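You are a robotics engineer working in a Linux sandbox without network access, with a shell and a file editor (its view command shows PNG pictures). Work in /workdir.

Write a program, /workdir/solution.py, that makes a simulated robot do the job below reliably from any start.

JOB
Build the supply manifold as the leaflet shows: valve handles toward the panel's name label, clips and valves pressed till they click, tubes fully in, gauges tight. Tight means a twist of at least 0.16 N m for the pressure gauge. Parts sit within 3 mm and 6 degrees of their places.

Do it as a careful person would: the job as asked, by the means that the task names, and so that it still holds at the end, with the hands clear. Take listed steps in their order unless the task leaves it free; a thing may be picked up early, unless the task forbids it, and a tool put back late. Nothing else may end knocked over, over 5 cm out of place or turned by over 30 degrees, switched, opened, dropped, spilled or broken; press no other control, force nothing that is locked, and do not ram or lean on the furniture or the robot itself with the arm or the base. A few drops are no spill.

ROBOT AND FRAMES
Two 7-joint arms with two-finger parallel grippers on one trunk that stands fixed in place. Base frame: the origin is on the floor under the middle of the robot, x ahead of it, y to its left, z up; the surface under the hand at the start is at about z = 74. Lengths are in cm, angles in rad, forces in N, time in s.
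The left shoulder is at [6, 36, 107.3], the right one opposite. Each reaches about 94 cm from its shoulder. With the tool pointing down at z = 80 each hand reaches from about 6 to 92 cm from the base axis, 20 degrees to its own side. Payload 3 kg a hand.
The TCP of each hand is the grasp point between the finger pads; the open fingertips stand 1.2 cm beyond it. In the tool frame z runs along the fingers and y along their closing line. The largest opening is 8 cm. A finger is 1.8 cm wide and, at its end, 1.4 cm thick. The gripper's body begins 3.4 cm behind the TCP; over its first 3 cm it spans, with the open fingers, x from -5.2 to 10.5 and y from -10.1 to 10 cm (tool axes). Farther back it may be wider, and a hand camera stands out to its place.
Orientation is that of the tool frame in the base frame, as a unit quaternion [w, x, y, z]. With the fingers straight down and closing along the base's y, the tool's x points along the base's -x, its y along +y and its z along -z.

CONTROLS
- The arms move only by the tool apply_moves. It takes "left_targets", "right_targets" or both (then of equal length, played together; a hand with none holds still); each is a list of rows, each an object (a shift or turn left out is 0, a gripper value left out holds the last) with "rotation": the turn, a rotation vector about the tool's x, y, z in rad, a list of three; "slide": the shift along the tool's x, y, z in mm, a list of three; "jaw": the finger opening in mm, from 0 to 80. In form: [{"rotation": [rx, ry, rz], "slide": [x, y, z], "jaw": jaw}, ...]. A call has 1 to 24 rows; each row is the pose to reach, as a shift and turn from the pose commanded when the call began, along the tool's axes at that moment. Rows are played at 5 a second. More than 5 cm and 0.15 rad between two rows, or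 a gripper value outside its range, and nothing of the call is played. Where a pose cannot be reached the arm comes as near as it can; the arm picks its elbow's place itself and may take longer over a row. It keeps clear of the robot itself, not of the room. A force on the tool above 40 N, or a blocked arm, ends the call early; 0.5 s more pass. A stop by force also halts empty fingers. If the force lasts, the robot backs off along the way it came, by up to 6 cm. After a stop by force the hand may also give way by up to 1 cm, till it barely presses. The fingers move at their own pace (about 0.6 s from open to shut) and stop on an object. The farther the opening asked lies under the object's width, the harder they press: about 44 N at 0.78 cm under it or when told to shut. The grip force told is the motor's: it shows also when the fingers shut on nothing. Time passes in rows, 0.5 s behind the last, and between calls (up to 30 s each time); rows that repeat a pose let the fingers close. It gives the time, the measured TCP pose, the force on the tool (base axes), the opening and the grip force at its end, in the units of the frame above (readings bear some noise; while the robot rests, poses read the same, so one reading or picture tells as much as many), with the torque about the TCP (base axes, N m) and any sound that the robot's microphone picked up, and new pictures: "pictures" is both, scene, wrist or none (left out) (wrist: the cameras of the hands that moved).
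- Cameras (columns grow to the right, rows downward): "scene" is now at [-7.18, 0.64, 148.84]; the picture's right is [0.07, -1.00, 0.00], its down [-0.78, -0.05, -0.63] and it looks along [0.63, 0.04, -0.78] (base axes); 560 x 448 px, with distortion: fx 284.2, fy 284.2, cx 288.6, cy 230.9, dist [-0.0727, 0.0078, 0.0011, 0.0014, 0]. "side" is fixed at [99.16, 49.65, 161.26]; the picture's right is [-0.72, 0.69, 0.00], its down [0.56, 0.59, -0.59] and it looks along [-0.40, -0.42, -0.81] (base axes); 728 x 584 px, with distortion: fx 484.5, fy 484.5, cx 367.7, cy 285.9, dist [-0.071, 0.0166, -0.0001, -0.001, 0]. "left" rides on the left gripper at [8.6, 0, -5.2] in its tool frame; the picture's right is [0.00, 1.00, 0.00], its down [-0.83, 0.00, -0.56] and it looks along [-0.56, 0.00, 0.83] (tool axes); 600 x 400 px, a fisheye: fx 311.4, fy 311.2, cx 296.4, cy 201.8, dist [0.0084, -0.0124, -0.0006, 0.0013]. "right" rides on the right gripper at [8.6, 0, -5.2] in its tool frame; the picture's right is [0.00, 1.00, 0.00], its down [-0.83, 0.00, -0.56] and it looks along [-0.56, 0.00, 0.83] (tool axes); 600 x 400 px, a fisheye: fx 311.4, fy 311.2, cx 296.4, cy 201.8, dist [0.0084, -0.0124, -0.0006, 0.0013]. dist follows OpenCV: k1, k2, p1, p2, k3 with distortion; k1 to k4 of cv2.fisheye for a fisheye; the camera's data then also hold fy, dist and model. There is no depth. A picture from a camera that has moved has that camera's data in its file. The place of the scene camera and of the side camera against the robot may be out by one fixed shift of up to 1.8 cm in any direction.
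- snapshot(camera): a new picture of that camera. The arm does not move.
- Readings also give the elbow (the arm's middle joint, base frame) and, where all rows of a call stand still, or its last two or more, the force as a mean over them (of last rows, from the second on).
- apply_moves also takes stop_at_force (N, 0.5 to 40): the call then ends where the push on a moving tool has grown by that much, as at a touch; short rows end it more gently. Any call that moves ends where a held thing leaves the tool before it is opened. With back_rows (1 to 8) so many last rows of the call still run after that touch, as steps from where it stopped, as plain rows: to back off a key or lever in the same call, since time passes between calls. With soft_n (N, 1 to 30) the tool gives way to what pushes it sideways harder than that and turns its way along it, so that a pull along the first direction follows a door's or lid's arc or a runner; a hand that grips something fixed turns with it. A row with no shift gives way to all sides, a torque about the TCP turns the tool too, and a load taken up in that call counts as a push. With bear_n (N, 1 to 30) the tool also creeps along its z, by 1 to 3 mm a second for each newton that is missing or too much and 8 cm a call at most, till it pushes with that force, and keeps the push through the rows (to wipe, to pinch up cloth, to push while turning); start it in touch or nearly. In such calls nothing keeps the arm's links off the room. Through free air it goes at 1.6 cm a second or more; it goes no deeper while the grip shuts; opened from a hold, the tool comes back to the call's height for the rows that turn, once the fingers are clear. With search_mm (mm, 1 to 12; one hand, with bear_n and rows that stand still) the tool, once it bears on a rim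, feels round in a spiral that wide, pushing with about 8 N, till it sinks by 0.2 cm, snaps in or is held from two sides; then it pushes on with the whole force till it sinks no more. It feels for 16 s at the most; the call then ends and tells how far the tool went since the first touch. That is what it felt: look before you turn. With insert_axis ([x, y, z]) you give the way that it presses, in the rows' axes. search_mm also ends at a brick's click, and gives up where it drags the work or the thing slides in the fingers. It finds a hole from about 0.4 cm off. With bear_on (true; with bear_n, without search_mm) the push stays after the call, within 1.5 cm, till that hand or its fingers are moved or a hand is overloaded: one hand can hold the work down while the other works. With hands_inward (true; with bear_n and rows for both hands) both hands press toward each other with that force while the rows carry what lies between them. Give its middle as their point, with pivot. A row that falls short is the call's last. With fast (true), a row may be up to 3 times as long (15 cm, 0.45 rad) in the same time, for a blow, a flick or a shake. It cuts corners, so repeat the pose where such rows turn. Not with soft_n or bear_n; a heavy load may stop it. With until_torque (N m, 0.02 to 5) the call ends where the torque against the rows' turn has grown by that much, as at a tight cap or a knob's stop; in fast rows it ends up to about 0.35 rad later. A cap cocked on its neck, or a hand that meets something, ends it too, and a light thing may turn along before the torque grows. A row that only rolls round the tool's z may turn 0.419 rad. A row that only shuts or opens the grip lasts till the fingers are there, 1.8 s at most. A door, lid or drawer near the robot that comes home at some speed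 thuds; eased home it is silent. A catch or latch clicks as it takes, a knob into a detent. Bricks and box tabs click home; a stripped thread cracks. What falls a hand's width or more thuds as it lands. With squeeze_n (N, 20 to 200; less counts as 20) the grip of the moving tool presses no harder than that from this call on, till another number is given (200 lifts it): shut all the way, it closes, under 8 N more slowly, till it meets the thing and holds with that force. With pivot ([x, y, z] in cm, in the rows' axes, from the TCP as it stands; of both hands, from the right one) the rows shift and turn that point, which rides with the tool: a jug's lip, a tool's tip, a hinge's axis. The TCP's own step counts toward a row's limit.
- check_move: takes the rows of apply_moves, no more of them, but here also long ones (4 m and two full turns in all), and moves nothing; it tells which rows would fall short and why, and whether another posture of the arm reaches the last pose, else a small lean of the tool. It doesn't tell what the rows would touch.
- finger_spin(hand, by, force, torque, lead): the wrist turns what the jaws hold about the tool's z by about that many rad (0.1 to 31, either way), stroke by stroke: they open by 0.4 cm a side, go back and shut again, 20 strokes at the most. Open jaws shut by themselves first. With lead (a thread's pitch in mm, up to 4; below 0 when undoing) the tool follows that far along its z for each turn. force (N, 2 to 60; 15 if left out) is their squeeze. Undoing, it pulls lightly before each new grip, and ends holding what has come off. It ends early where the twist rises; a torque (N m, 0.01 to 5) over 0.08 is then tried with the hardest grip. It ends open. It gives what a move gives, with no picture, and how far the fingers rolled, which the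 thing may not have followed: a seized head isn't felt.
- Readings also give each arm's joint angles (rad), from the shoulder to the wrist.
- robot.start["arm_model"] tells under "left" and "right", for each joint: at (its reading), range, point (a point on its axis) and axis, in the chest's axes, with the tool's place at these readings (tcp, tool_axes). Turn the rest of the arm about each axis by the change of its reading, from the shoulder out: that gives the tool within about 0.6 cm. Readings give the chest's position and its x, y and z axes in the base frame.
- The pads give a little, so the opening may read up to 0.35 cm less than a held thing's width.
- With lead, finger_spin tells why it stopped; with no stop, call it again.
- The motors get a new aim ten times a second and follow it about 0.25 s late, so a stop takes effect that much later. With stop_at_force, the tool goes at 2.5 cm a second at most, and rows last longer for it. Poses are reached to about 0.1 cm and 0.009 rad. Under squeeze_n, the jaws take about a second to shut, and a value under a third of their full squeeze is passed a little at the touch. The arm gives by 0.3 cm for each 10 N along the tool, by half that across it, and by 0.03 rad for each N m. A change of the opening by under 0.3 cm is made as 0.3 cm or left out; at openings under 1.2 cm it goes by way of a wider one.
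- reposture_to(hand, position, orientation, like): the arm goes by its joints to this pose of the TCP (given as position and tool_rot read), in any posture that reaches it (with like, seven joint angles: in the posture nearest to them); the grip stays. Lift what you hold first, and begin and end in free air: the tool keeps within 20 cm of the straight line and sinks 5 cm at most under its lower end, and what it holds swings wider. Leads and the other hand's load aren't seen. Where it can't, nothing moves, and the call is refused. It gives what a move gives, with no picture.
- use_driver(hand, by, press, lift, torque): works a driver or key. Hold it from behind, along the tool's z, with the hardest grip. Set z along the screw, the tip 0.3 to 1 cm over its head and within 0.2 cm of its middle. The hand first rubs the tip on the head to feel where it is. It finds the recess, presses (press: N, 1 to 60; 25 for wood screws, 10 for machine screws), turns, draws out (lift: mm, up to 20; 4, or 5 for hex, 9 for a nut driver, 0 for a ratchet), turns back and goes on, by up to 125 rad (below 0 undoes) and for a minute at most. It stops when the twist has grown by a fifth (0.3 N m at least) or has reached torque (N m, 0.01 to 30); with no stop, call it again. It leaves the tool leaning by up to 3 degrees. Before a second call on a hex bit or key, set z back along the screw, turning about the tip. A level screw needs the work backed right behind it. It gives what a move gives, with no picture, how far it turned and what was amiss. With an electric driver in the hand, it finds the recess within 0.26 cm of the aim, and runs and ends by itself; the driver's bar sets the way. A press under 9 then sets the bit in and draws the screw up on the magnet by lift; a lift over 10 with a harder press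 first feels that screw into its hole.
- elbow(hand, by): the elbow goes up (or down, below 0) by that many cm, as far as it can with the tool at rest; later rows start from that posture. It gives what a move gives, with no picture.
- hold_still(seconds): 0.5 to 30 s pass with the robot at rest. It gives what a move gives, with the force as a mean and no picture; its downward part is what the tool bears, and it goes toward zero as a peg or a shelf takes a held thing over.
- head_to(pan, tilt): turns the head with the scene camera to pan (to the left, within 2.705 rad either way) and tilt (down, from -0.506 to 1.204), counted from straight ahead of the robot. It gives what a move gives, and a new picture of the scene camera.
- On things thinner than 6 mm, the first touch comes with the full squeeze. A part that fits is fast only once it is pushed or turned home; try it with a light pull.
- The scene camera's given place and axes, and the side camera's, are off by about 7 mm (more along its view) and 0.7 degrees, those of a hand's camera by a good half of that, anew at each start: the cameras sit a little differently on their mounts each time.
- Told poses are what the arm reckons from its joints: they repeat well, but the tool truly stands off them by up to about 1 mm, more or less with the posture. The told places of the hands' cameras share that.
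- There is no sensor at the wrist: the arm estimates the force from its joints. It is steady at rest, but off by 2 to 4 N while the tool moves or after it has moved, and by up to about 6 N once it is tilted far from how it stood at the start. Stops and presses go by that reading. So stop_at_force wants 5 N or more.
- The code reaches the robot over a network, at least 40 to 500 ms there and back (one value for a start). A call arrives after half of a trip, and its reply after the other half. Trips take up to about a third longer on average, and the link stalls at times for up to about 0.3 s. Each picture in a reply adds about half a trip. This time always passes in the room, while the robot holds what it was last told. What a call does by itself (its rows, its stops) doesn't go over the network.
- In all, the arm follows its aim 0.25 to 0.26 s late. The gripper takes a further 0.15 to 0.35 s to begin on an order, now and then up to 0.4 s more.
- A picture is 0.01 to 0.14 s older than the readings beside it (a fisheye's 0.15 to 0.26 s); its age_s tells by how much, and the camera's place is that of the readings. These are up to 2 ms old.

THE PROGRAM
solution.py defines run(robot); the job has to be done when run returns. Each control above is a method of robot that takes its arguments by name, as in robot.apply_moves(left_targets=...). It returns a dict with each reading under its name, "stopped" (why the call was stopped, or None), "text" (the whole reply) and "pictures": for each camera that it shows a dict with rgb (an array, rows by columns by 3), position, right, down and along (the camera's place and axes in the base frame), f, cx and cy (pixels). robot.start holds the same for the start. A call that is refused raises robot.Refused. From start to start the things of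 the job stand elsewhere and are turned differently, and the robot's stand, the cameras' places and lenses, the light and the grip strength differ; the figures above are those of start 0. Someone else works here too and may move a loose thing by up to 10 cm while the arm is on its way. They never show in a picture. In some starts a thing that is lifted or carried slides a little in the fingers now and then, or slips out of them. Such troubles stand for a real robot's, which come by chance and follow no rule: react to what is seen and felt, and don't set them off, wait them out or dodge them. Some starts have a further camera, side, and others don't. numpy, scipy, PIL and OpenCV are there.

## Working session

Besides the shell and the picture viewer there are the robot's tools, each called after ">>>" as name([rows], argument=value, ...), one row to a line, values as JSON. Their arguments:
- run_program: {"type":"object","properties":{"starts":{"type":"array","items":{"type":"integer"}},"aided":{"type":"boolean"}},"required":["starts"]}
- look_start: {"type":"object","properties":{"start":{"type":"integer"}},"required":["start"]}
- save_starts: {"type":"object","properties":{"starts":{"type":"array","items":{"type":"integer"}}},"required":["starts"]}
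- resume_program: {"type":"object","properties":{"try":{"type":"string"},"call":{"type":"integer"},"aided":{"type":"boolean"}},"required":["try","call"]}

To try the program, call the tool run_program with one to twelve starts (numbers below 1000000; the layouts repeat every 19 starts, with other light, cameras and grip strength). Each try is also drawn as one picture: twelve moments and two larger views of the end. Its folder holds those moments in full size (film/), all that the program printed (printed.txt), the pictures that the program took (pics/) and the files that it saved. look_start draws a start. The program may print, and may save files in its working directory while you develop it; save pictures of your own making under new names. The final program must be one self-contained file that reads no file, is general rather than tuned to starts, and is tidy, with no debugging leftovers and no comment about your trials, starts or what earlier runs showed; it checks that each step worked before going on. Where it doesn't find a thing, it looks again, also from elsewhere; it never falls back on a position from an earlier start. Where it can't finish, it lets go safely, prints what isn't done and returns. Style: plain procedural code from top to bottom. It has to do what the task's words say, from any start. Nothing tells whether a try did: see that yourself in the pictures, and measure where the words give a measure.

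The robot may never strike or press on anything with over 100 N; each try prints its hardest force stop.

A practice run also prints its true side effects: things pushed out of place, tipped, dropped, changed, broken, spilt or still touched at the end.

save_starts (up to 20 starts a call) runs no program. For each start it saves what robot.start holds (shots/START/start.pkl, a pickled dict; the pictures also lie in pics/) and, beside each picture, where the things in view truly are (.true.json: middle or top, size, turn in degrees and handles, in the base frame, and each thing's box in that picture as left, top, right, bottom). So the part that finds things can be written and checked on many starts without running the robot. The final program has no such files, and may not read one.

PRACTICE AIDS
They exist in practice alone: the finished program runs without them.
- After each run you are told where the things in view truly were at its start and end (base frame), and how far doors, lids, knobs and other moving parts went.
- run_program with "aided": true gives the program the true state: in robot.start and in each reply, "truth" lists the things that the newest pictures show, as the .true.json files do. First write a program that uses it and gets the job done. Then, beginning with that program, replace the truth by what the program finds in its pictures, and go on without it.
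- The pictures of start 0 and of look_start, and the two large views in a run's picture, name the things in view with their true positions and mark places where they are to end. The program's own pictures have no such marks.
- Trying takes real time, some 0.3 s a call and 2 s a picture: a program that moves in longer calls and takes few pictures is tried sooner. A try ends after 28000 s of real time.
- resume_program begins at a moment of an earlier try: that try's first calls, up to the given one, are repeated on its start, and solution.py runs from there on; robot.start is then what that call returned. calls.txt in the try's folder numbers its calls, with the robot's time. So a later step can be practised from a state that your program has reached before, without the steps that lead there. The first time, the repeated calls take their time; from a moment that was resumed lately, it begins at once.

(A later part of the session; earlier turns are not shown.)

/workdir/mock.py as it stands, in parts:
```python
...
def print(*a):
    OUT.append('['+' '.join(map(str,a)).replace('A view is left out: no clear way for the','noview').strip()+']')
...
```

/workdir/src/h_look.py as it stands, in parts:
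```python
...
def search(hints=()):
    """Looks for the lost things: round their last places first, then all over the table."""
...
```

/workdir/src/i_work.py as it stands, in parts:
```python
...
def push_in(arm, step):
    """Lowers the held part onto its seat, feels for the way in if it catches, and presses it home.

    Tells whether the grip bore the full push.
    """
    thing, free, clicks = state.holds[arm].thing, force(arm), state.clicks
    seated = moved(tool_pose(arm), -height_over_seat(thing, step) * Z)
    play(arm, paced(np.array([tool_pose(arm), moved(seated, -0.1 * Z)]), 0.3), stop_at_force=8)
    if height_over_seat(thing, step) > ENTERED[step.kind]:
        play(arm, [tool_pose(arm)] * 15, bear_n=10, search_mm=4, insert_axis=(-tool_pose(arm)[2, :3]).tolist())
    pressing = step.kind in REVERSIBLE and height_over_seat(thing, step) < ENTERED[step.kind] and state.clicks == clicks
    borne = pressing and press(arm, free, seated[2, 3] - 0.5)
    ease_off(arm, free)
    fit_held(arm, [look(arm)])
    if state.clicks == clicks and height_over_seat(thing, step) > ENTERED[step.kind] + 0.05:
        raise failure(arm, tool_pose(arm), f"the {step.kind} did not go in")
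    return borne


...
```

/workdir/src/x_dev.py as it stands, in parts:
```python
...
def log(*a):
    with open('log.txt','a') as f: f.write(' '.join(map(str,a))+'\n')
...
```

```bash
cd /workdir; awk '/== checkpoint 113/{f=1} f' runs/019_start381/log.txt | head -90 | cut -c1-260 | sed 's/ q=\[[^]]*\]//'
```

```text
== checkpoint 113
plan_step: 0.1s cost 4.9 header at [ 54.07 -42.93  76.41] r[-0.2  0.1 -8. ] right w2.90 grasp [5.74 0.   1.26] r[  -0. -165.   -0.] lean 15 way None mounting True goal [57.41 -6.72 78.34] r[-0.  -0.   4.5]
  #114 237.2 apply r 9r [-238.6  -78.   185. ] 0.29 j38.0  -> p=[60.72, -43.85, 91.42] F=[0.4, 0.6, -0.3] M=[-0.08, 0.17, -0.05] o=3.76 g=0.1 ap=27 | 
  #115 look right pic 116
astray: h0.59/162 t0.81/38 t0.91/42 g0.95/46 v0.80/70 v0.81/71 v0.70/58 c0.97/30 | [-0.01  0.05  0.02] r[ 0. -0. -0.]
  #116 239.5 apply r 4r [-26.8   0.5  95.1] 0.01 j38.0  -> p=[60.83, -43.85, 81.57] F=[0.5, 0.2, -0.4] M=[-0.06, 0.09, -0.02] o=3.76 g=0.1 ap=24 | 
  #117 look right pic 118
astray: h0.81/138 t0.48/22 t0.79/42 g0.85/61 v0.89/63 v0.86/126 c0.96/23 | [0.01 0.03 0.01] r[0.1 0.3 0.1]
  #118 242.9 apply r 10r [ 0.4  0.8 40.6] 0.01 j-1 {'stop_at_force': 9} -> p=[59.82, -43.58, 77.65] F=[1.0, 0.4, 1.2] M=[0.02, 0.26, 0.35] o=3.76 g=0.0 ap=22 | 
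  #119 245.2 apply r 5r [0. 0. 0.] 0.0 j0.0  -> p=[59.79, -43.58, 77.66] F=[0.02, 0.65, 0.88] M=[0.05, 0.17, 0.31] o=2.99 g=35.6 ap=22 | 
  #120 247.0 apply r 5r [0. 0. 0.] 0.0 j0.0  -> p=[59.8, -43.59, 77.66] F=[-0.32, 0.65, 0.87] M=[0.03, 0.17, 0.31] o=2.99 g=36.0 ap=22 | 
  #121 249.7 apply r 8r [ 10.5  -0.2 -38.6] 0.0 j-1 {'stop_at_force': 26.0} -> p=[59.79, -43.62, 81.65] F=[-0.8, -0.4, -5.9] M=[0.15, -0.28, 0.13] o=2.99 g=35.5 ap=23 | 
  #122 look right pic 123
fit_held: header sup 0.76 moved in tool [ 0.01  0.02 -0.01] r[ 0.3 -1.1  0.1] now [ 54.13 -42.83  80.3 ] r[-0.7 -1.  -8. ] T[err [ 0.   -0.01 -0.05] dyaw 0 tilt 1/1 z 81.4]
pick: DONE
  #123 254.2 apply l 14r [ -85.4 -170.  -140.9] 1.47 j-1  -> p=[47.07, 18.4, 98.58] F=[-0.5, 0.4, 0.1] M=[0.05, -0.01, -0.01] o=3.8 g=0.1 ap=37 | 
  #124 257.8 apply l 14r [ 177.4 -105.  -108. ] 1.59 j-1  -> p=[37.06, 36.09, 109.92] F=[1.2, 0.1, 0.3] M=[0.13, 0.08, -0.04] o=3.8 g=0.2 ap=47 | 
  #125 262.1 apply r 17r [ 31.1 373.9 -44.1] 0.22 j-1  -> p=[63.27, -6.56, 86.7] F=[3.3, -6.7, -3.1] M=[-0.52, 0.2, 1.1] o=3.29 g=35.9 ap=29 | 
  #126 263.4 apply r 2r [0.3 2.9 2.3] 0.04 j-1  -> p=[63.23, -6.3, 86.5] F=[3.9, -7.1, -3.1] M=[-0.45, 0.16, 1.48] o=3.44 g=35.9 ap=29 | 
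  #127 look right pic 128
fit_panel: sup 0.78/109 moved [-0.13  0.27  0.01] r[-0.   0.  -0.4]
fit_held: header sup 0.67 moved in tool [0.09 0.02 0.22] r[  0.6 -20.6 -11.7] now [58.35 -7.63 83.1 ] r[  3.6 -20.7  16. ] DOUBT T[err [ 0.05  0.05 -0.06] dyaw 0 tilt 21/20 z 84.1]
  #128 268.5 apply l 7r [-149.3 -139.8   80. ] 0.01 j-1  -> p=[52.0, 22.01, 101.98] F=[-1.2, 1.2, 0.7] M=[-0.05, -0.22, -0.06] o=3.8 g=0.1 ap=9 | 
!! travel: no clear way for the left hand
  #129 273.0 apply l 2r [ 0.  -0.1 -0.2] 0.01 j-1  -> p=[52.02, 21.99, 101.96] F=[-1.0, 0.2, 0.6] M=[0.01, -0.18, -0.04] o=3.8 g=0.1 ap=9 | 
!! travel: no clear way for the left hand
  #130 277.8 apply l 2r [ 0.2  0.1 -0.4] 0.01 j-1  -> p=[52.02, 21.96, 102.06] F=[-0.9, 1.6, -0.2] M=[-0.15, -0.13, -0.07] o=3.8 g=0.1 ap=9 | 
!! travel: no clear way for the left hand
  #131 281.9 apply l 8r [  66.2 -186.7   16.7] 0.78 j-1  -> p=[45.32, 3.4, 100.37] F=[-0.7, 1.4, -0.3] M=[-0.25, 0.02, -0.25] o=3.8 g=0.0 ap=6 | 
  #132 look left pic 133
  #133 286.4 apply l 8r [ 58.3 185.5 -38.9] 0.78 j-1  -> p=[52.09, 22.0, 101.92] F=[0.7, 0.0, -1.6] M=[0.12, 0.06, -0.15] o=3.8 g=0.0 ap=9 | 
!! travel: no clear way for the left hand
  #134 290.6 apply l 7r [151.9 139.4 -79.9] 0.01 j-1  -> p=[36.89, 35.88, 109.98] F=[1.2, -1.0, -1.0] M=[0.32, 0.1, -0.06] o=3.8 g=0.0 ap=29 | 
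side_views: 1
fit_panel: sup 0.74/346 moved [ 0.07 -0.04 -0.01] r[-0.  0.  0.]
fit_held: header sup 0.73 moved in tool [-0.04 -0.02  0.02] r[ 0.1  0.2 -0.3] now [58.37 -7.61 83.09] r[  3.6 -20.7  16.2] T[err [ 0.03  0.07 -0.06] dyaw 0 tilt 21/20 z 84.1]
  #135 294.0 apply r 18r [-6.6  1.2 22.7] 0.42 j-1 {'stop_at_force': 9} -> p=[63.12, -5.83, 84.68] F=[-0.8, 0.4, 1.2] M=[0.13, -0.07, 0.04] o=0.0 g=28.0 ap=32 | stopped in row 14 (right hand): the held thing left the 
!! line_up: the right hand did not get to its aim (stopped in row 14 (right hand): the held thing left the tool; the commanded pose is now the measured one)
  #136 296.2 apply r 7r [ 15.6  -1.2 -25.6] 0.0 j-1  -> p=[63.11, -5.83, 87.66] F=[0.1, 0.0, 0.6] M=[0.11, 0.13, 0.04] o=0.0 g=28.0 ap=32 | 
!! mount: the right hand did not get to its aim (stopped in row 14 (right hand): the held thing left the tool; the commanded pose is now the measured one)
!! advance: the right hand did not get to its aim (stopped in row 14 (right hand): the held thing left the tool; the commanded pose is now the measured one)
  #137 298.1 apply r 5r [0. 0. 0.] 0.0 j0.0  -> p=[63.1, -5.83, 87.64] F=[0.17, 0.04, 0.59] M=[0.12, 0.14, 0.03] o=0.0 g=27.8 ap=32 | 
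  #138 301.0 apply r 10r [132.2  43.2 -18.9] 1.0 j-1  -> p=[53.38, -0.1, 96.05] F=[1.2, 0.1, -0.6] M=[0.1, 0.4, -0.04] o=0.0 g=27.9 ap=19 | 
  #139 look right pic 140
  #140 304.3 apply r 9r [-33.4 -61.6  -1. ] 1.0 j-1  -> p=[50.0, -6.24, 95.93] F=[1.0, 0.2, 0.9] M=[-0.07, 0.2, 0.12] o=0.0 g=27.7 ap=24 | 
  #141 look right pic 142
  #142 307.7 apply r 10r [-34.  -61.7  -2.2] 1.0 j-1  -> p=[53.41, -12.42, 96.02] F=[0.7, -0.6, 0.0] M=[0.06, 0.13, 0.16] o=0.0 g=28.4 ap=29 | 
  #143 look right pic 144
  #144 310.9 apply r 9r [-33.3 -61.7  -0.5] 1.0 j-1  -> p=[60.43, -12.88, 95.96] F=[0.1, 0.5, 0.3] M=[0.03, 0.18, 0.14] o=0.0 g=28.7 ap=30 | 
  #145 look right pic 146
  #146 314.4 apply r 10r [-33.4 -61.3  -1.6] 1.0 j-1  -> p=[64.6, -7.25, 95.95] F=[1.0, -0.6, -0.4] M=[0.09, 0.14, -0.04] o=0.0 g=27.8 ap=28 | 
  #147 look right pic 148
  #148 318.6 apply r 14r [-27.3  -1.  -27.7] 1.58 j-1  -> p=[61.78, -6.71, 98.53] F=[0.1, 0.3, 0.1] M=[0.18, -0.06, -0.01] o=0.0 g=28.1 ap=28 | 
  #149 322.1 apply r 13r [  0.3  33.1 -19.3] 1.45 j-1  -> p=[59.06, -6.32, 101.2] F=[0.2, -0.4, 0.8] M=[0.29, 0.14, -0.08] o=0.0 g=28.0 ap=29 | 
  #150 look right pic 151
fit_panel: sup 0.65/2144 moved [-0.56  1.43  0.06] r[-0.  0. -5.]
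astray: t0.00/139 t0.91/63 t0.96/83 t0.00/125 t0.97/79 t0.06/127 g0.00/151 g0.85/86 v0.00/155 v0.00/140 v0.10/303 v0.75/164 v0.71/183 v0.78/70 c0.04/158 c0.95/122 c0.95/112 c0.93/51 | [0.   0.   0.01] r[ 0.1  0.1 -0. ] [-0.03  0.04 -0.01] r[0.1 0.  0. ] [-0.02
astray: h0.69/1183 | [-0.    0.01 -0.01] r[ 0.  0. -0.]
astray: t0.64/187 t0.63/172 t0.52/166 | [ 0.02 -0.05 -0.58] r[-0.  0. -0.] [ 0.08 -0.13 -0.84] r[-0.1  0.2  0. ] [-0.13 -0.06 -0.66] r[-0.6  0.1  0.4]
astray: g0.72/206 | [ 0.22 -0.09 -0.7 ] r[-0.3 -0.4 -0. ]
astray: v0.87/201 v0.76/304 v0.43/355 | [ 0.02 -0.02  0.01] r[-0.2 -0.2  0.3] [ 0.03 -0.04 -0.06] r[-0.3 -0.8  0.2] [-0.02 -0.01 -0.32] r[-1.3 -5.   0.1]
astray: c0.46/158 | [ 0.09  0.02 -0.83] r[-0.6  2.7 -0.6]
search: lacking {}
== checkpoint 150
plan_step: 0.8s cost inf
plan_step: 0.8s cost inf
  #151 338.3 apply r 10r [16.  52.8 68.2] 1.09 j-1  -> p=[54.35, -1.09, 95.97] F=[1.3, -0.4, 0.0] M=[0.02, 0.28, 0.09] o=0.0 g=28.1 ap=20 | 
  #152 look right pic 153
  #153 341.5 apply r 9r [-33.5 -61.   -1.1] 1.0 j-1  -> p=[51.03, -7.17, 95.91] F=[0.6, -0.1, 0.3] M=[0.12, 0.06, 0.06] o=0.0 g=27.9 ap=24 | 
  #154 look right pic 155
  #155 344.9 apply r 10r [-33.8 -62.1  -1.8] 1.0 j-1  -> p=[54.43, -13.43, 95.89] F=[0.6, 0.2, -0.8] M=[0.03, 0.16, -0.03] o=0.0 g=27.8 ap=29 | 
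  #156 look right pic 157
  #157 348.2 apply r 9r [-33.6 -61.5  -2.6] 1.0 j-1  -> p=[61.46, -13.87, 95.99] F=[0.6, -0.6, 0.1] M=[0.07, 0.25, 0.21] o=0.0 g=27.8 ap=31 | 
  #158 look right pic 159
  #159 351.6 apply r 10r [-34.  -61.2  -1.5] 1.0 j-1  -> p=[65.6, -8.24, 96.01] F=[1.5, -0.3, -1.2] M=[0.09, 0.16, 0.03] o=0.0 g=27.5 ap=28 | 
  #160 look right pic 161
  #161 355.8 apply r 14r [-27.4  -1.2 -27.6] 1.58 j-1  -> p=[62.75, -7.71, 98.63] F=[-0.3, -0.5, -0.4] M=[0.07, 0.23, 0.07] o=0.0 g=28.4 ap=28 | 
  #162 359.3 apply r 13r [ -0.3  32.3 -18.7] 1.46 j-1  -> p=[60.08, -7.2, 101.16] F=[-0.1, -0.5, -0.1] M=[0.26, 0.33, 0.02] o=0.0 g=27.8 ap=30 | 
  #163 look right pic 164
fit_panel: sup 0.64/2094 moved [-0.    0.01  0.  ] r[0. 0. 0.]
astray: t0.92/57 t0.93/87 t0.96/74 g0.82/78 v0.74/149 v0.70/176 v0.76/67 c0.87/129 c0.90/111 c0.91/42 t0.57/193 t0.68/178 t0.41/164 g0.51/210 v0.77/211 v0.75/312 v0.41/376 c0.37/169 | [-0.04  0.09 -0.01] r[-0.  0. -0.] [-0.01  0.1  -0.01] r[-0. -0. -0.] [-0.03
astray: h0.69/1178 | [ 0.    0.01 -0.01] r[ 0.  0. -0.]
search: lacking {}
!! next_pick: found no header that can be taken
!! advance: found no header that can be taken
== checkpoint 163
plan_step: 0.8s cost inf
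plan_step: 0.8s cost inf
  #164 367.8 apply r 10r [25.2 62.  72.5] 1.09 j-1  -> p=[54.31, -1.03, 96.01] F=[2.0, 0.0, -0.4] M=[-0.07, 0.35, 0.14] o=0.0 g=27.7 ap=19 | 
  #165 369.5 repos r  {'position': [54.31, -1.03, 96.01], 'orientation': [-0.02, 0.48, 0.88, 0.01], 'like': [0.61, 0.27, 0.0, 2.02, 0.07, 0.86, 1.57]} -> p=[54.33, -1.04, 96.03] F=[0.9, -1.0, -0.6] M=[0.25, 0.17, -0.01] o=0.0 g=27.5 q=[0.61, 0.27, 0.01, 2.01, 
```

View /workdir/runs/019_start381/film.png

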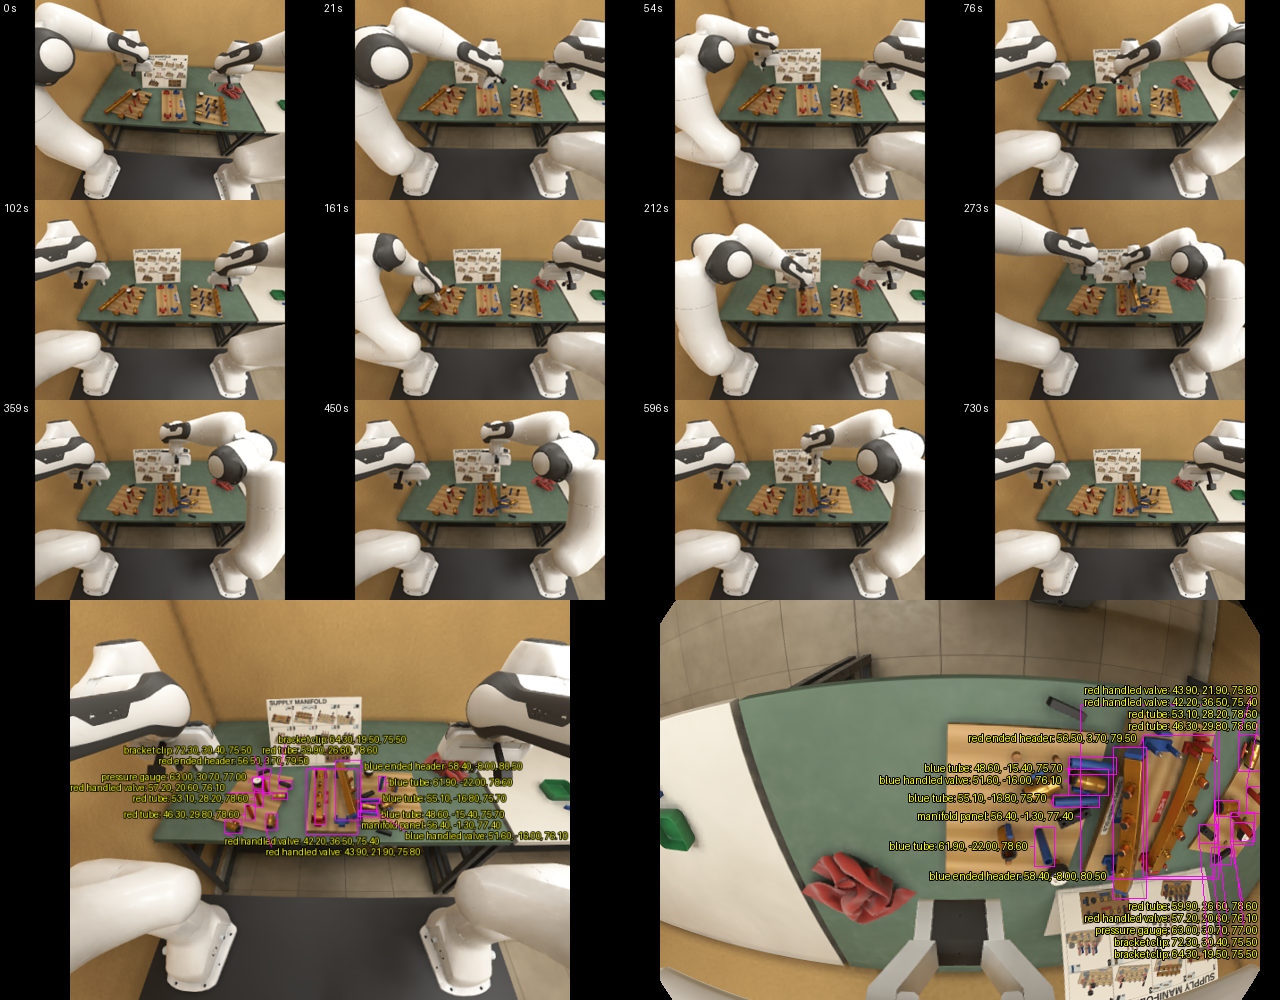

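```bash
cd /workdir; cat > ev.py <<'EOF'
"""python3 ev.py RUN [before] [after]: context of every setback in a log"""
import sys,re
L=open(f'/workdir/runs/{sys.argv[1]}/log.txt').read().split('\n'); b=int(sys.argv[2]) if len(sys.argv)>2 else 5; a=int(sys.argv[3]) if len(sys.argv)>3 else 0
pat=sys.argv[4] if len(sys.argv)>4 else '!! advance'
def short(l): return re.sub(r' q=\[[^]]*\]| M=\[[^]]*\]|; the commanded.*| ap=\d+','',l)[:235]
for i,l in enumerate(L):
    if re.search(pat,l):
        j=max(k for k in range(i) if L[k].startswith('plan_step') or k==0)
        print('>>',short(L[j])); seg=[x for x in L[j+1:i] if not x.startswith('!!') and not x.startswith('astray') and not x.startswith('fit_panel') and ' look ' not in x]
        for x in seg[-b:]: print(short(x))
        print(short(l))
        for x in [x for x in L[i+1:i+200] if not x.startswith('  #') and not x.startswith('!!')][:a]: print('     ',short(x))
EOF
for s in 382 383 384 391; do echo ==== $s; python3 ev.py 019_start$s 4; done
```

```text
==== 382
>> plan_step: 1.6s cost 1.7 valve at [ 55.56 -39.56  77.79] r[  0.1  -0.  -89.1] right w2.60 grasp [-0.  -0.   2.6] r[-142.8  109.6    0. ] lean 0 way None mounting True goal [52.84 -9.1  83.31] r[ -0.   0. -87.]
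  #537 1223.3 apply r 5r [0. 0. 0.] 0.0 j0.0  -> p=[55.53, -39.62, 80.47] F=[1.2, 1.05, 0.08] o=2.52 g=36.3 | 
  #538 1225.0 apply r 8r [ -0.6   0.1 -40. ] 0.0 j-1 {'stop_at_force': 16.4} -> p=[55.53, -39.64, 82.87] F=[0.3, 1.7, -0.5] o=0.0 g=28.2 | stopped in row 5 (right hand): the held thing left the tool
  #539 1227.1 apply r 5r [0. 0. 0.] 0.0 j35.0  -> p=[55.54, -39.64, 82.85] F=[0.44, 1.71, -0.73] o=3.51 g=0.0 | 
  #540 1229.4 apply r 7r [ -0.   0. -50.] 0.0 j-1  -> p=[55.5, -39.69, 87.88] F=[1.0, 0.1, -0.7] o=3.51 g=0.0 | 
!! advance: the right hand did not get to its aim (stopped in row 5 (right hand): the held thing left the tool
==== 383
>> plan_step: 1.0s cost 1.6 valve at [53.62 40.16 77.81] r[  0.1  -0.1 -93.6] left w2.60 grasp [-0.   0.   3.2] r[  0. 180.   0.] lean 0 way None mounting True goal [62.96  5.78 83.32] r[  0.   -0.  -90.3]
  #327 821.5 apply l 5r [0. 0. 0.] 0.0 j0.0  -> p=[53.67, 40.2, 81.04] F=[0.35, -0.17, 0.68] o=2.53 g=38.7 | 
  #328 823.5 apply l 8r [ -0.2   0.1 -40. ] 0.0 j-1 {'stop_at_force': 16.4} -> p=[53.68, 40.15, 84.62] F=[-0.9, 1.6, 0.5] o=0.0 g=27.5 | stopped in row 7 (left hand): the held thing left the tool
  #329 825.7 apply l 5r [0. 0. 0.] 0.0 j35.0  -> p=[53.69, 40.15, 84.62] F=[-0.98, 1.6, 0.54] o=3.49 g=0.0 | 
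  #330 827.8 apply l 7r [ -0.   0. -50.] 0.0 j-1  -> p=[53.68, 40.15, 89.6] F=[1.1, -0.5, -1.9] o=3.49 g=0.0 | 
!! advance: the left hand did not get to its aim (stopped in row 7 (left hand): the held thing left the tool
>> plan_step: 1.9s cost 1.1 tube at [ 53.53 -24.    78.63] r[ -0.3   0.  172.8] right w1.58 grasp [-0.  -0.   3.4] r[  0. 180.   0.] lean 0 way None mounting True goal [54.23  5.84 88.01] r[ -0.   -0.  -90.2]
fit_held: tube sup 0.85 moved in tool [-0.05  0.01  0.04] r[0.1 0.7 0. ] now [ 53.4  -24.06  82.69] r[ -0.5  -0.4 172.5] T[err [-0.09  0.07  0.01] dyaw -97 tilt 0/1 z 82.7]
pick: DONE
  #777 1643.0 apply r 14r [ -14.2 -125.8 -178.2] 0.83 j-1  -> p=[53.41, -23.98, 100.89] F=[0.9, -1.1, 2.4] o=0.0 g=30.6 | heard: thud / stopped in row 6 (right hand): the held thing left the tool
  #778 1645.1 apply r 7r [ -0.1  -0.1 -30. ] 0.0 j-1  -> p=[53.38, -23.99, 103.87] F=[-0.6, 0.4, -0.7] o=0.0 g=30.4 | 
!! advance: the right hand did not get to its aim (stopped in row 6 (right hand): the held thing left the tool
==== 384
>> plan_step: 0.4s cost 0.7 gauge at [76.46 33.87 77.  ] r[ -0.1   0.  -11.6] left w4.16 grasp [-0.  -0.   1.4] r[-90.  155.9   0. ] lean 0 way None mounting True goal [59.35  2.94 82.29] r[  0.1  -0.  173.4]
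  #241 464.6 apply l 12r [134.3  91.9   1. ] 1.33 j51.0  -> p=[66.59, 22.73, 89.43] F=[-1.1, 0.5, 0.8] o=5.02 g=0.1 | 
  #242 467.7 apply l 11r [-52.1 141.5 -18.5] 1.21 j51.0  -> p=[76.42, 33.86, 92.52] F=[-0.5, 0.5, 1.2] o=5.02 g=0.1 | 
  #244 470.0 apply l 4r [  0.4  -0.1 100.4] 0.01 j51.0  -> p=[76.47, 33.78, 82.41] F=[-0.8, 0.1, 1.7] o=5.02 g=0.0 | 
!! advance: a gauge is no longer where it was
>> plan_step: 0.6s cost 6.6 valve at [ 66.38 -13.84  75.69] r[-50.5 -93.8 -33.4] right w2.60 grasp [ 0.7  0.  -2.8] r[-127.3   -0.   127.3] lean 15 way ('[-0.   0.   2.2] r[-68.9 166.3   0. ]', 2.9) mounting True goal [76.62  9.9  83.34] 
fit_held: valve sup 0.81 moved in tool [ 0.03  0.01 -0.04] r[-0.3  0.   1. ] now [ 66.39 -13.88  79.97] r[-52.6 -93.1 -32. ] T[err [ 0.12 -0.   -0.12] dyaw 1 tilt 105/103 z 79.9]
pick: DONE
handover right [66.31  3.57 95.17] r[-40.7 -48.8 -76.7] take [-0.   0.   2.2] r[-68.9 166.3   0. ] 2.598922581937206 2.8401287
  #644 1481.9 apply r 16r [-101.3  -75.3 -170.2] 0.98 j-1  -> p=[67.76, -12.76, 98.06] F=[-1.4, 0.5, -2.9] o=0.0 g=28.2 | heard: thud / stopped in row 8 (right hand): the held thing left the tool
!! advance: the right hand did not get to its aim (stopped in row 8 (right hand): the held thing left the tool
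>> plan_step: 2.3s cost 1.4 tube at [ 55.86 -23.19  78.64] r[ -0.1   0.  -43.2] left w1.58 grasp [-0.  0.  3.] r[127.3 127.3  -0. ] lean 0 way None mounting True goal [71.23 10.38 88.02] r[  0.    0.  173.4]
fit_held: tube sup 0.62 moved in tool [-0.02  0.04  0.03] r[-0.1 -0.1 -0. ] now [ 55.86 -23.39  82.68] r[ -0.1  -0.1 -43. ] T[err [-0.09  0.04  0.02] dyaw 45 tilt 0/0 z 82.7]
pick: DONE
  #772 1746.5 apply l 12r [ 127.8  -42.4 -182.7] 0.26 j-1  -> p=[55.9, -23.19, 103.0] F=[-1.0, 0.2, 0.1] o=0.0 g=27.5 | heard: thud / stopped in row 7 (left hand): the held thing left the tool
  #773 1748.8 apply l 7r [  0.2   0.  -30. ] 0.0 j-1  -> p=[55.9, -23.15, 105.95] F=[-1.7, 0.8, 0.2] o=0.0 g=27.5 | 
!! advance: the left hand did not get to its aim (stopped in row 7 (left hand): the held thing left the tool
>> plan_step: 2.3s cost 1.4 tube at [ 55.95 -23.28  78.63] r[ -0.3   0.  172.8] left w1.58 grasp [0. 0. 3.] r[  -0. -180.   -0.] lean 0 way None mounting True goal [71.27 10.52 88.03] r[  0.    0.  173.4]
  #799 1809.5 apply l 5r [0. 0. 0.] 0.0 j0.0  -> p=[55.83, -23.37, 81.75] F=[-0.3, 1.31, 0.78] o=1.58 g=36.0 | 
  #800 1811.6 apply l 8r [  0.2  -0.  -40. ] 0.0 j-1 {'stop_at_force': 14.2} -> p=[55.8, -23.44, 85.35] F=[-1.7, 0.4, 0.4] o=0.0 g=27.9 | stopped in row 7 (left hand): the held thing left the tool
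  #801 1813.8 apply l 5r [0. 0. 0.] 0.0 j25.0  -> p=[55.8, -23.43, 85.37] F=[-1.68, 0.48, 0.49] o=2.51 g=0.1 | 
  #802 1816.1 apply l 7r [  0.  -0. -50.] 0.0 j-1  -> p=[55.78, -23.39, 90.35] F=[-1.6, -0.2, -1.0] o=2.51 g=0.0 | 
!! advance: the left hand did not get to its aim (stopped in row 7 (left hand): the held thing left the tool
==== 391
>> plan_step: 0.2s cost 2.8 header at [ 57.43 -42.66  76.39] r[-0.1  0.1  2.8] right w2.90 grasp [-1.5  0.   1.3] r[  0. 180.   0.] lean 0 way None mounting True goal [56.06 -2.65 78.35] r[  0.  -0. -14.]
  #96 160.0 apply r 5r [0. 0. 0.] 0.0 j0.0  -> p=[55.92, -42.64, 77.76] F=[-0.9, 0.69, 1.71] o=2.98 g=33.1 | 
  #97 162.2 apply r 8r [ -0.1   0.2 -40. ] 0.0 j-1 {'stop_at_force': 26.0} -> p=[55.88, -42.6, 81.78] F=[-1.9, 1.2, 0.5] o=0.0 g=24.3 | stopped in row 8 (right hand): the held thing left the tool
  #98 164.2 apply r 5r [0. 0. 0.] 0.0 j38.0  -> p=[55.86, -42.6, 81.78] F=[-1.89, 1.27, 0.67] o=3.8 g=0.1 | 
  #99 166.3 apply r 7r [  0.   0. -50.] 0.0 j-1  -> p=[55.86, -42.66, 86.74] F=[-0.5, 0.9, 1.1] o=3.8 g=0.0 | 
!! advance: the right hand did not get to its aim (stopped in row 8 (right hand): the held thing left the tool
```

```bash
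cd /workdir; python3 ev.py 019_start384 0 12 'advance: a gauge' | grep -v '^  #' | cut -c1-300; grep -n 'GONE' runs/019_start38[02-57]/log.txt runs/019_start391/log.txt | sed 's/|.*GONE/GONE/' | cut -c1-260; for s in 380 387; do echo ==== $s; python3 ev.py 019_start$s 6; done
```

```text
>> plan_step: 0.4s cost 0.7 gauge at [76.46 33.87 77.  ] r[ -0.1   0.  -11.6] left w4.16 grasp [-0.  -0.   1.4] r[-90.  155.9   0. ] lean 0 way None mounting True goal [59.35  2.94 82.29] r[  0.1  -0.  173.4]
!! advance: a gauge is no longer where it was
      fit_panel: sup 0.81/576 moved [ 0.04  0.04 -0.03] r[ 0.   0.  -0.1]
      astray: t0.85/182 t0.83/159 t0.89/19 t0.89/21 t0.55/3 t0.90/118 g0.00/0 v0.62/12 v0.77/326 v0.40/34 v0.71/304 v0.70/216 | [-0.04 -0.02 -0.03] r[-0.1  0.1 -0. ] [-0.03 -0.02 -0.01] r[ 0.   0.1 -0. ] [-0.03 -0.06  0.02] r[-0.   0.1  0. ]
      astray: g0.70/241 | [-0.   -0.    0.02] r[ 0.1  0.  -0. ]
      search: lacking {}
      == checkpoint 255
      plan_step: 0.5s cost 6.0 gauge at [73.47 40.76 77.03] r[  24.2 -114.6 -113.9] left w2.08 grasp [ 0.    0.68 -1.38] r[ 58.1 -58.1  75.7] lean 15 way ('[-0.  -0.   1.8] r[-68.9 166.3   0. ]', 2.0) mounting True goal [59.3   2.92 82.26] r
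      astray: t0.90/27 t0.84/41 t0.89/37 v0.79/86 v0.73/66 v0.81/44 g0.62/71 | [0.01 0.01 0.02] r[ 2.3  1.  -0.2]
      astray: t0.45/1 t0.96/52 t0.93/15 v0.76/140 v0.06/1 v0.81/4 g0.66/116 | [0.03 0.02 0.01] r[-0.9 -0.4 -0. ]
      fit_held: gauge sup 0.54 moved in tool [ 0.08 -0.    0.04] r[ 0.3 -0.6 -0.9] now [73.47 40.91 81.05] r[  24.6 -113.2 -114.2] T[err [ 0.06 -0.03 -0.14] dyaw 1 tilt 90/90 z 80.9]
      pick: DONE
      handover left [62.24 12.57 92.22] r[ 43.5   6.7 -11.8] take [-0.  -0.   1.8] r[-68.9 166.3   0. ] 4.157862659394862 2.0992427
      fit_held: gauge sup 0.77 moved in tool [-0.09  0.04  0.05] r[-0.3 -0.9 -0.3] now [62.15 12.56 92.03] r[ 44.5   6.9 -12.1] T[err [-0.09  0.04 -0.01] dyaw -23 tilt 45/44 z 92.1]
runs/019_start384/log.txt:391:astray: t0.75/79 t0.79/28 g0.00/97 v0.70/111 v0.65/127 v0.65/60 GONE [('gauge', array([76.4, 33.9, 77.1]))]
==== 380
>> plan_step: 1.5s cost 5.8 valve at [47.38 42.88 76.08] r[-32.2 -92.9 -61.6] left w2.60 grasp [0.48 0.13 3.29] r[159.8  21.  -66.2] lean 47 way None mounting True goal [56.34  4.28 83.32] r[-0.  -0.  19.8]
  #293 719.5 apply l 10r [ 278.4 -151.7  -47.8] 0.45 j-1  -> p=[52.1, 21.96, 102.11] F=[-1.2, -1.9, 0.0] o=6.76 g=0.0 | 
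!! advance: no clear way for the left hand
>> plan_step: 0.5s cost 6.0 valve at [62.49 23.6  76.29] r[ 57.4 -69.5  31.7] left w2.60 grasp [ 0.29  0.08 -2.8 ] r[ 119.3   15.7 -119.3] lean 5 way ('[-0.   0.   2.2] r[-68.9 166.3   0. ]', 3.3) mounting True goal [49.   -7.56 83.34] r[
  #668 1342.5 apply l 14r [-11.1   8.  -51.8] 1.56 j35.0  -> p=[63.22, 23.82, 85.73] F=[-2.4, -1.9, -0.4] o=3.52 g=0.1 | 
  #669 1345.9 apply l 14r [  7.4  16.3 -50.2] 1.56 j35.0  -> p=[64.28, 25.9, 90.49] F=[-0.6, -2.4, 1.3] o=3.52 g=0.0 | 
  #671 1347.5 apply l 4r [ 0.8  8.5 98. ] 0.06 j35.0  -> p=[64.16, 25.72, 80.59] F=[-0.6, -2.9, -2.6] o=3.52 g=0.1 | 
  #673 1350.1 apply l 9r [-0.1  0.2 39.5] 0.0 j-1 {'stop_at_force': 9} -> p=[64.0, 25.97, 77.0] F=[-0.5, -2.9, 1.1] o=3.52 g=0.0 | stopped in row 9 (left hand): the force on the tool changed by as much as was asked
  #674 1351.6 apply l 5r [0. 0. 0.] 0.0 j35.0  -> p=[63.99, 25.97, 77.01] F=[-0.35, -2.82, 1.21] o=3.52 g=0.0 | 
  #675 1353.6 apply l 7r [  0.  -0. -50.] 0.0 j-1  -> p=[64.34, 25.59, 81.93] F=[-1.1, -3.1, -1.0] o=3.52 g=0.0 | 
!! advance: the left hand did not get to its aim (stopped in row 9 (left hand): the force on the tool changed by as much as was asked
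==== 387
>> plan_step: 0.3s cost 5.7 gauge at [89.59 15.19 76.19] r[-165.3   71.    -0.1] left w2.08 grasp [-0.34  0.09 -1.81] r[ 42.8  -5.6 159.8] lean 30 way ('[-0.  -0.   1.4] r[-90.  155.9   0. ]', 2.0) mounting True goal [ 68.37 -20.66  82.26
line_up: DONE
  #357 808.4 apply r 6r [ 0.   0.2 16.4] 0.0 j-1 {'stop_at_force': 8} -> p=[68.34, -20.56, 84.24] F=[-1.4, -0.8, 3.0] o=4.16 g=28.9 | stopped in row 6 (right hand): the force on the tool changed by as much as was asked
  #358 809.7 apply r 2r [ 0.2  0.1 -1.5] 0.0 j-1  -> p=[68.38, -20.56, 84.25] F=[-3.3, -1.1, 2.5] o=4.16 g=28.3 | 
  #359 810.9 apply r 2r [ 0.   0.3 -1.3] 0.0 j-1  -> p=[68.42, -20.59, 84.58] F=[-2.8, -0.2, -0.8] o=4.16 g=28.8 | 
fit_held: gauge sup 0.66 moved in tool [-0.04 -0.01  0.03] r[-0. -0.  0.] now [ 68.53 -20.62  83.1 ] r[ -0.   -0.4 -87.5] T[err [-0.06 -0.17  0.01] dyaw -157 tilt 0/0 z 83.1]
  #361 813.8 apply r 7r [ -0.1  -0.3 -30. ] 0.0 j-1  -> p=[68.4, -20.6, 87.52] F=[-1.5, 0.5, 0.2] o=4.16 g=29.1 | 
!! advance: the gauge did not go in
>> plan_step: 2.0s cost 1.4 tube at [62.61 18.37 78.65] r[  0.   -0.1 129.6] right w1.58 grasp [ 0.  -0.   2.2] r[-127.3 -127.3   -0. ] lean 0 way None mounting True goal [76.63 -9.31 87.98] r[ -0.    0.  -87.4]
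  #591 1358.8 apply r 2r [-0.1  0.2 -2.1] 0.0 j-1  -> p=[76.64, -9.27, 88.77] F=[1.6, -0.3, 4.0] o=1.56 g=29.9 | 
fit_held: tube sup 0.73 moved in tool [-0.    0.02  0.06] r[0.4 1.8 0. ] now [76.61 -9.17 86.57] r[  0.5   1.6 -87.2] T[err [0.35 0.02 1.43] dyaw 102 tilt 2/0 z 88.0]
  #593 1361.6 apply r 5r [0. 0. 0.] 0.0 j25.0  -> p=[76.6, -9.26, 88.61] F=[0.14, -0.54, 1.48] o=2.48 g=0.0 | 
  #594 1363.9 apply r 7r [  0.   0. -50.] 0.0 j-1  -> p=[76.59, -9.26, 93.65] F=[0.1, -0.3, -0.4] o=2.48 g=0.1 | 
  #595 1365.5 apply r 3r [ 0.8  0.5 -8.7] 0.21 j0.0  -> p=[76.57, -9.19, 94.49] F=[0.3, -0.8, -1.0] o=0.0 g=22.5 | 
  #596 1367.5 apply r 4r [-0.   0.4 21.7] 0.01 j0.0 {'stop_at_force': 9} -> p=[76.76, -9.16, 92.94] F=[-0.2, -0.1, 3.0] o=0.0 g=22.3 | stopped in row 4 (right hand): the force on the tool changed by as much as was asked
!! advance: the right hand did not get to its aim (stopped in row 4 (right hand): the force on the tool changed by as much as was asked
```

```bash
cd /workdir; python3 ev.py 019_start385 5 | grep -v '^  #'; grep -h 'heard\|leant\|crack' runs/019_start3*/log.txt | sed 's/.*| //' | sed 's/[0-9.]\+/N/g' | cut -c1-150 | sort | uniq -c | sort -rn | head -20; grep -h '^  #' runs/019_start3*/log.txt | grep -v look | sed 's/.*| //' | sed 's/-\?[0-9.]\+/N/g' | cut -c1-130 | grep -v heard | sort | uniq -c | sort -rn | head -20
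```

```text
>> plan_step: 1.0s cost 7.2 valve at [ 44.84 -31.59  75.66] r[100.5  38.4 134.6] right w2.60 grasp [ 0.59  0.34 -2.08] r[ 19.6 -73.2  25.6] lean 28 way ('[-0.   0.   2.6] r[-109.6  142.8    0. ]', 2.3) mounting True goal [64.43 11.4  83.3
fit_held: valve sup 0.82 moved in tool [ 0.13  0.09 -0.09] r[ 1.7 -2.3  1.1] now [62.95  4.21 93.34] r[ -14.5  -46.2 -114.6] T[err [-0.02 -0.02  0.07] dyaw -1 tilt 40/39 z 93.1]
hand_over: DONE
!! advance: the valve is not gripped in a way that suits its place
>> plan_step: 1.0s cost 7.2 valve at [ 44.84 -31.59  75.66] r[100.5  38.4 134.6] right w2.60 grasp [ 0.59  0.34 -2.08] r[ 19.6 -73.2  25.6] lean 28 way ('[-0.   0.   2.6] r[-109.6  142.8    0. ]', 2.3) mounting True goal [64.43 11.4  83.3
fit_held: valve sup 0.82 moved in tool [ 0.13  0.09 -0.09] r[ 1.7 -2.3  1.1] now [62.95  4.21 93.34] r[ -14.5  -46.2 -114.6] T[err [-0.02 -0.02  0.07] dyaw -1 tilt 40/39 z 93.1]
hand_over: DONE
== checkpoint 599
!! advance: the valve is not gripped in a way that suits its place
>> plan_step: 1.0s cost 7.2 valve at [ 44.84 -31.59  75.66] r[100.5  38.4 134.6] right w2.60 grasp [ 0.59  0.34 -2.08] r[ 19.6 -73.2  25.6] lean 28 way ('[-0.   0.   2.6] r[-109.6  142.8    0. ]', 2.3) mounting True goal [64.43 11.4  83.3
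hand_over: DONE
== checkpoint 599
== checkpoint 600
!! advance: the valve is not gripped in a way that suits its place
     69 heard: snap
      2 heard: thud / stopped in row N (right hand): the held thing left the tool; the commanded pose is now the measured one
      1 heard: thud / stopped in row N (left hand): the held thing left the tool; the commanded pose is now the measured one
      1 heard: snap / stopped in row N (right hand): the force on the tool passed its limit at N N (the readings are from after the stop); the commanded pose 
   4350 
     55 stopped in row N (right hand): the force on the tool changed by as much as was asked; the commanded pose now lies on the row's lin
     33 stopped in row N (left hand): the force on the tool changed by as much as was asked; the commanded pose now lies on the row's line
     14 fingers rolled: N / strokes: N / stopped: the twist at the wrist rose to the torque asked for
     14 fingers rolled: N / strokes: N
      9 the left tool went since the first touch: [N, N, N] / stopped in row N (left hand): it sank and bears again, or is held from two s
      8 the right tool went since the first touch: [N, N, N] / stopped in row N (right hand): it sank and bears again, or is held from two
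      4 the right tool went since the first touch: [N, N, N]
      3 stopped in row N (right hand): the held thing left the tool; the commanded pose is now the measured one
      2 stopped in row N (left hand): the held thing left the tool; the commanded pose is now the measured one
      1 the left tool went since the first touch: [N, N, N]
      1 stopped in row N (left hand): the force on the tool passed its limit at N N (the readings are from after the stop); the commanded 
      1 right hand out of reach, approached as far as the arm can: row N, N (row N: the arm is stretched; short by N cm and N rad) / the r
```

```bash
cd /workdir; cat > st.py <<'EOF'
"""python3 st.py RUNGLOB kind: one line per insertion"""
import sys,re,glob,numpy as np
np.set_printoptions(suppress=True,legacy='1.25')
for f in sorted(glob.glob(f'/workdir/runs/{sys.argv[1]}/log.txt')):
    L=open(f).read().split('\n')
    for i,l in enumerate(L):
        if l.startswith('line_up: DONE'):
            fh=[x for x in L[:i] if x.startswith('fit_held')][-1]; kind=fh.split()[1]
            if kind not in sys.argv[2:]: continue
            arm=[x for x in L[:i] if ' apply ' in x][-1]; z0=float(re.search(r'p=\[.*?, .*?, (.*?)\]',arm)[1]); zt=float(re.search(r' z ([\d.]+)\]',fh)[1]) if ' z ' in fh else np.nan
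            ze=float(re.search(r'now \[\s*\S+\s+\S+\s+([\d.]+)',fh)[1])
            out=[]; 
            for x in L[i+1:i+40]:
                if x.startswith('fit_held'): out.append('| '+re.sub(r'moved in tool|now.*?r\[.*?\]|fit_held: \w+|dyaw \S+','',x)); break
                m=re.search(r'p=\[.*?, .*?, (.*?)\] F=\[(.*?), (.*?), (.*?)\]',x)
                if m: out.append(('S' if 'search_mm' in x else '')+f"{float(m[1])-z0+ze:.2f}/{float(m[4]):.0f}"+('*' if 'snap' in x else '')+('!' if 'changed by' in x else ''))
            print(f.split('start')[1][:3],arm.split()[0],kind,arm.split()[3],(re.search(r'err \[.*?\]',fh) or [''])[0],' '.join(out))
EOF
python3 st.py '019_*' gauge header | cut -c1-220
```

```text
380 #97 header r err [0.01 0.06 0.02] 78.30/0 |  sup 0.69  [ 0.   -0.   -0.01] r[ 0.3 -0.  -0. ]  T[err [-0.01 -0.03  0.03]  tilt 0/0 z 79.5]
380 #117 header r err [ 0.03 -0.01 -0.06] 78.35/-3 78.36/-6 |  sup 0.66  [-0.01  0.01 -0.01] r[-0.1 -0.2  0. ]  T[err [ 0.01  0.01 -0.02]  tilt 0/0 z 79.5]
380 #237 gauge r  83.17/-1! S82.80/6 |  sup 0.70  [ 0.03 -0.02  0.  ] r[0.  0.9 0. ]  T?
380 #266 gauge r err [0.1  0.   0.09] 82.77/-1! |  sup 0.88  [0.02 0.02 0.01] r[-0.2  1.5  0. ]  T[err [0.04 0.08 0.04]  tilt 1/0 z 82.8]
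381 #87 header l err [-0.04  0.08  0.02] 81.24/-6! S79.80/-1 |  sup 0.73  [-0.03  0.02  0.01] r[0.2 1.7 0.1]  T[err [-0.09  0.09  0.12]  tilt 7/7 z 81.1]
381 #106 header l err [-0.12  0.15  0.13] 78.87/-5! S78.29/2 |  sup 0.69  [-0.07 -0.02  0.06] r[-0.1  0.2 -0.1]  T[err [-0.17  0.1   0.12]  tilt 0/0 z 79.5]
382 #90 header l err [-0.03  0.04 -0.1 ] 78.39/-4 |  sup 0.78  [ 0.   -0.02  0.01] r[-0.1 -0.3  0.1]  T[err [-0.12  0.06 -0.09]  tilt 0/0 z 79.5]
382 #127 header r err [ 0.01  0.07 -0.1 ] 78.47/0 78.52/-4 |  sup 0.83  [-0.03  0.01  0.01] r[0.1 0.2 0. ]  T[err [ 0.    0.09 -0.06]  tilt 0/1 z 79.6]
382 #255 gauge r  82.79/0! |  sup 0.71  [-0.01  0.01 -0.03] r[-0.3  0.2  0. ]  T?
382 #279 gauge l err [ 0.05 -0.02  0.  ] 82.82/3! |  sup 0.83  [-0.03 -0.01  0.  ] r[ 0.4  0.6 -0. ]  T[err [ 0.   -0.01 -0.01]  tilt 1/0 z 82.8]
383 #81 header l err [ 0.03 -0.04  0.01] 78.35/-5 |  sup 0.75  [-0.    0.    0.03] r[ 0.6  0.7 -0.3]  T[err [ 0.07  0.01 -0.01]  tilt 1/0 z 79.5]
383 #101 header r err [-0.06  0.03  0.02] 78.33/-4 |  sup 0.68  [-0.01 -0.01  0.02] r[-0.2 -0.3 -0. ]  T[err [-0.13  0.03  0.04]  tilt 0/0 z 79.5]
383 #247 gauge r  83.06/0! S82.71/8 82.71/3 |  sup 0.82  [ 0.03 -0.   -0.03] r[0.  1.7 0. ]  T?
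383 #275 gauge l err [-0.04 -0.02  0.05] 82.79/0! |  sup 0.86  [0.04 0.   0.01] r[ 0.2  0.3 -0. ]  T[err [-0.03 -0.04  0.02]  tilt 1/0 z 82.8]
384 #87 header l err [-0.11  0.08  0.03] 78.33/-3 |  sup 0.68  [-0.03 -0.    0.05] r[-0.2  0.1  0. ]  T[err [-0.12  0.03  0.07]  tilt 0/1 z 79.5]
384 #114 header r err [-0.02  0.04 -0.08] 78.43/-2 78.45/-6 |  sup 0.79  [ 0.03  0.01 -0.05] r[ 0.2 -0.   0.1]  T[err [ 0.03  0.03 -0.13]  tilt 0/0 z 79.5]
384 #282 gauge r err [0.02 0.05 0.09] 82.72/-1! |  sup 0.82  [-0.01 -0.   -0.02] r[-0.3  0.6  0. ]  T[err [-0.    0.07  0.07]  tilt 1/0 z 82.8]
384 #325 gauge l  82.80/2! |  sup 0.86  [ 0.01 -0.01  0.04] r[ 0.2  0.7 -0. ]  T?
385 #84 header l err [-0.03  0.06 -0.02] 78.33/-3 |  sup 0.58  [ 0.01  0.02 -0.  ] r[ 0.  -0.2  0. ]  T[err [-0.08  0.09  0.01]  tilt 0/0 z 79.5]
385 #114 header r err [ 0.03  0.06 -0.04] 78.21/0 78.40/-7 |  sup 0.67  [-0.04 -0.   -0.  ] r[0.  0.1 0.1]  T[err [-0.08  0.07  0.03]  tilt 0/1 z 79.7]
385 #245 gauge l err [-0.05  0.01  0.1 ] 83.05/0! S82.79/8 82.79/3 |  sup 0.75  [ 0.   -0.01  0.01] r[-0.2  0.6  0. ]  T[err [-0.04 -0.05  0.02]  tilt 2/1 z 82.8]
385 #272 gauge r  82.82/2! 82.93/1 |  sup 0.76  [ 0.02 -0.   -0.1 ] r[ 0.1  0.4 -0. ]  T?
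387 #119 header r err [ 0.89 -0.07  0.18] 78.88/-5! S78.08/3 78.15/-6 |  sup 0.68  [-0.09 -0.02 -0.03] r[-0.6 -1.1 -0.2]  DOUBT T[err [ 0.85 -0.05  0.11]  tilt 1/0 z 79.5]
387 #142 header r err [-0.16 -0.06  0.08] 78.27/-3 |  sup 0.74  [-0.06  0.01  0.01] r[-0.  -0.3 -0.2]  T[err [-0.15  0.01  0.06]  tilt 1/0 z 79.5]
387 #313 gauge r  83.13/0! S82.77/7 82.78/-2 |  sup 0.71  [-0.03  0.01 -0.  ] r[-0.1  0.6 -0. ]  T?
387 #355 gauge r err [-0.1  -0.17  0.03] 82.78/3! 82.79/2 83.12/-1 |  sup 0.66  [-0.04 -0.01  0.03] r[-0. -0.  0.]  T[err [-0.06 -0.17  0.01]  tilt 0/0 z 83.1]
387 #368 gauge r err [-0.14 -0.13  0.02] 82.80/2! |  sup 0.69  [0.01 0.01 0.04] r[-0.2  1.  -0. ]  T[err [-0.13 -0.08  0.05]  tilt 1/0 z 82.8]
391 #83 header l err [-0.06  0.01 -0.04] 78.35/-3 |  sup 0.67  [-0.05  0.01  0.01] r[-0.2 -0.2 -0.2]  T[err [-0.03 -0.03  0.  ]  tilt 1/0 z 79.5]
391 #136 header r err [-0.08  0.01 -0.02] 78.26/-3 |  sup 0.78  [0.   0.01 0.04] r[-0.1 -0.1  0. ]  T[err [-0.06 -0.05  0.1 ]  tilt 0/0 z 79.5]
391 #273 gauge l err [-0.09  0.02  0.05] 82.73/2! |  sup 0.80  [0. 0. 0.] r[ 0.1  0.4 -0. ]  T[err [-0.04  0.01  0.07]  tilt 1/0 z 82.8]
391 #298 gauge r  82.77/1! |  sup 0.56  [ 0.03  0.02 -0.02] r[-0.2  0.4  0. ]  T?
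```

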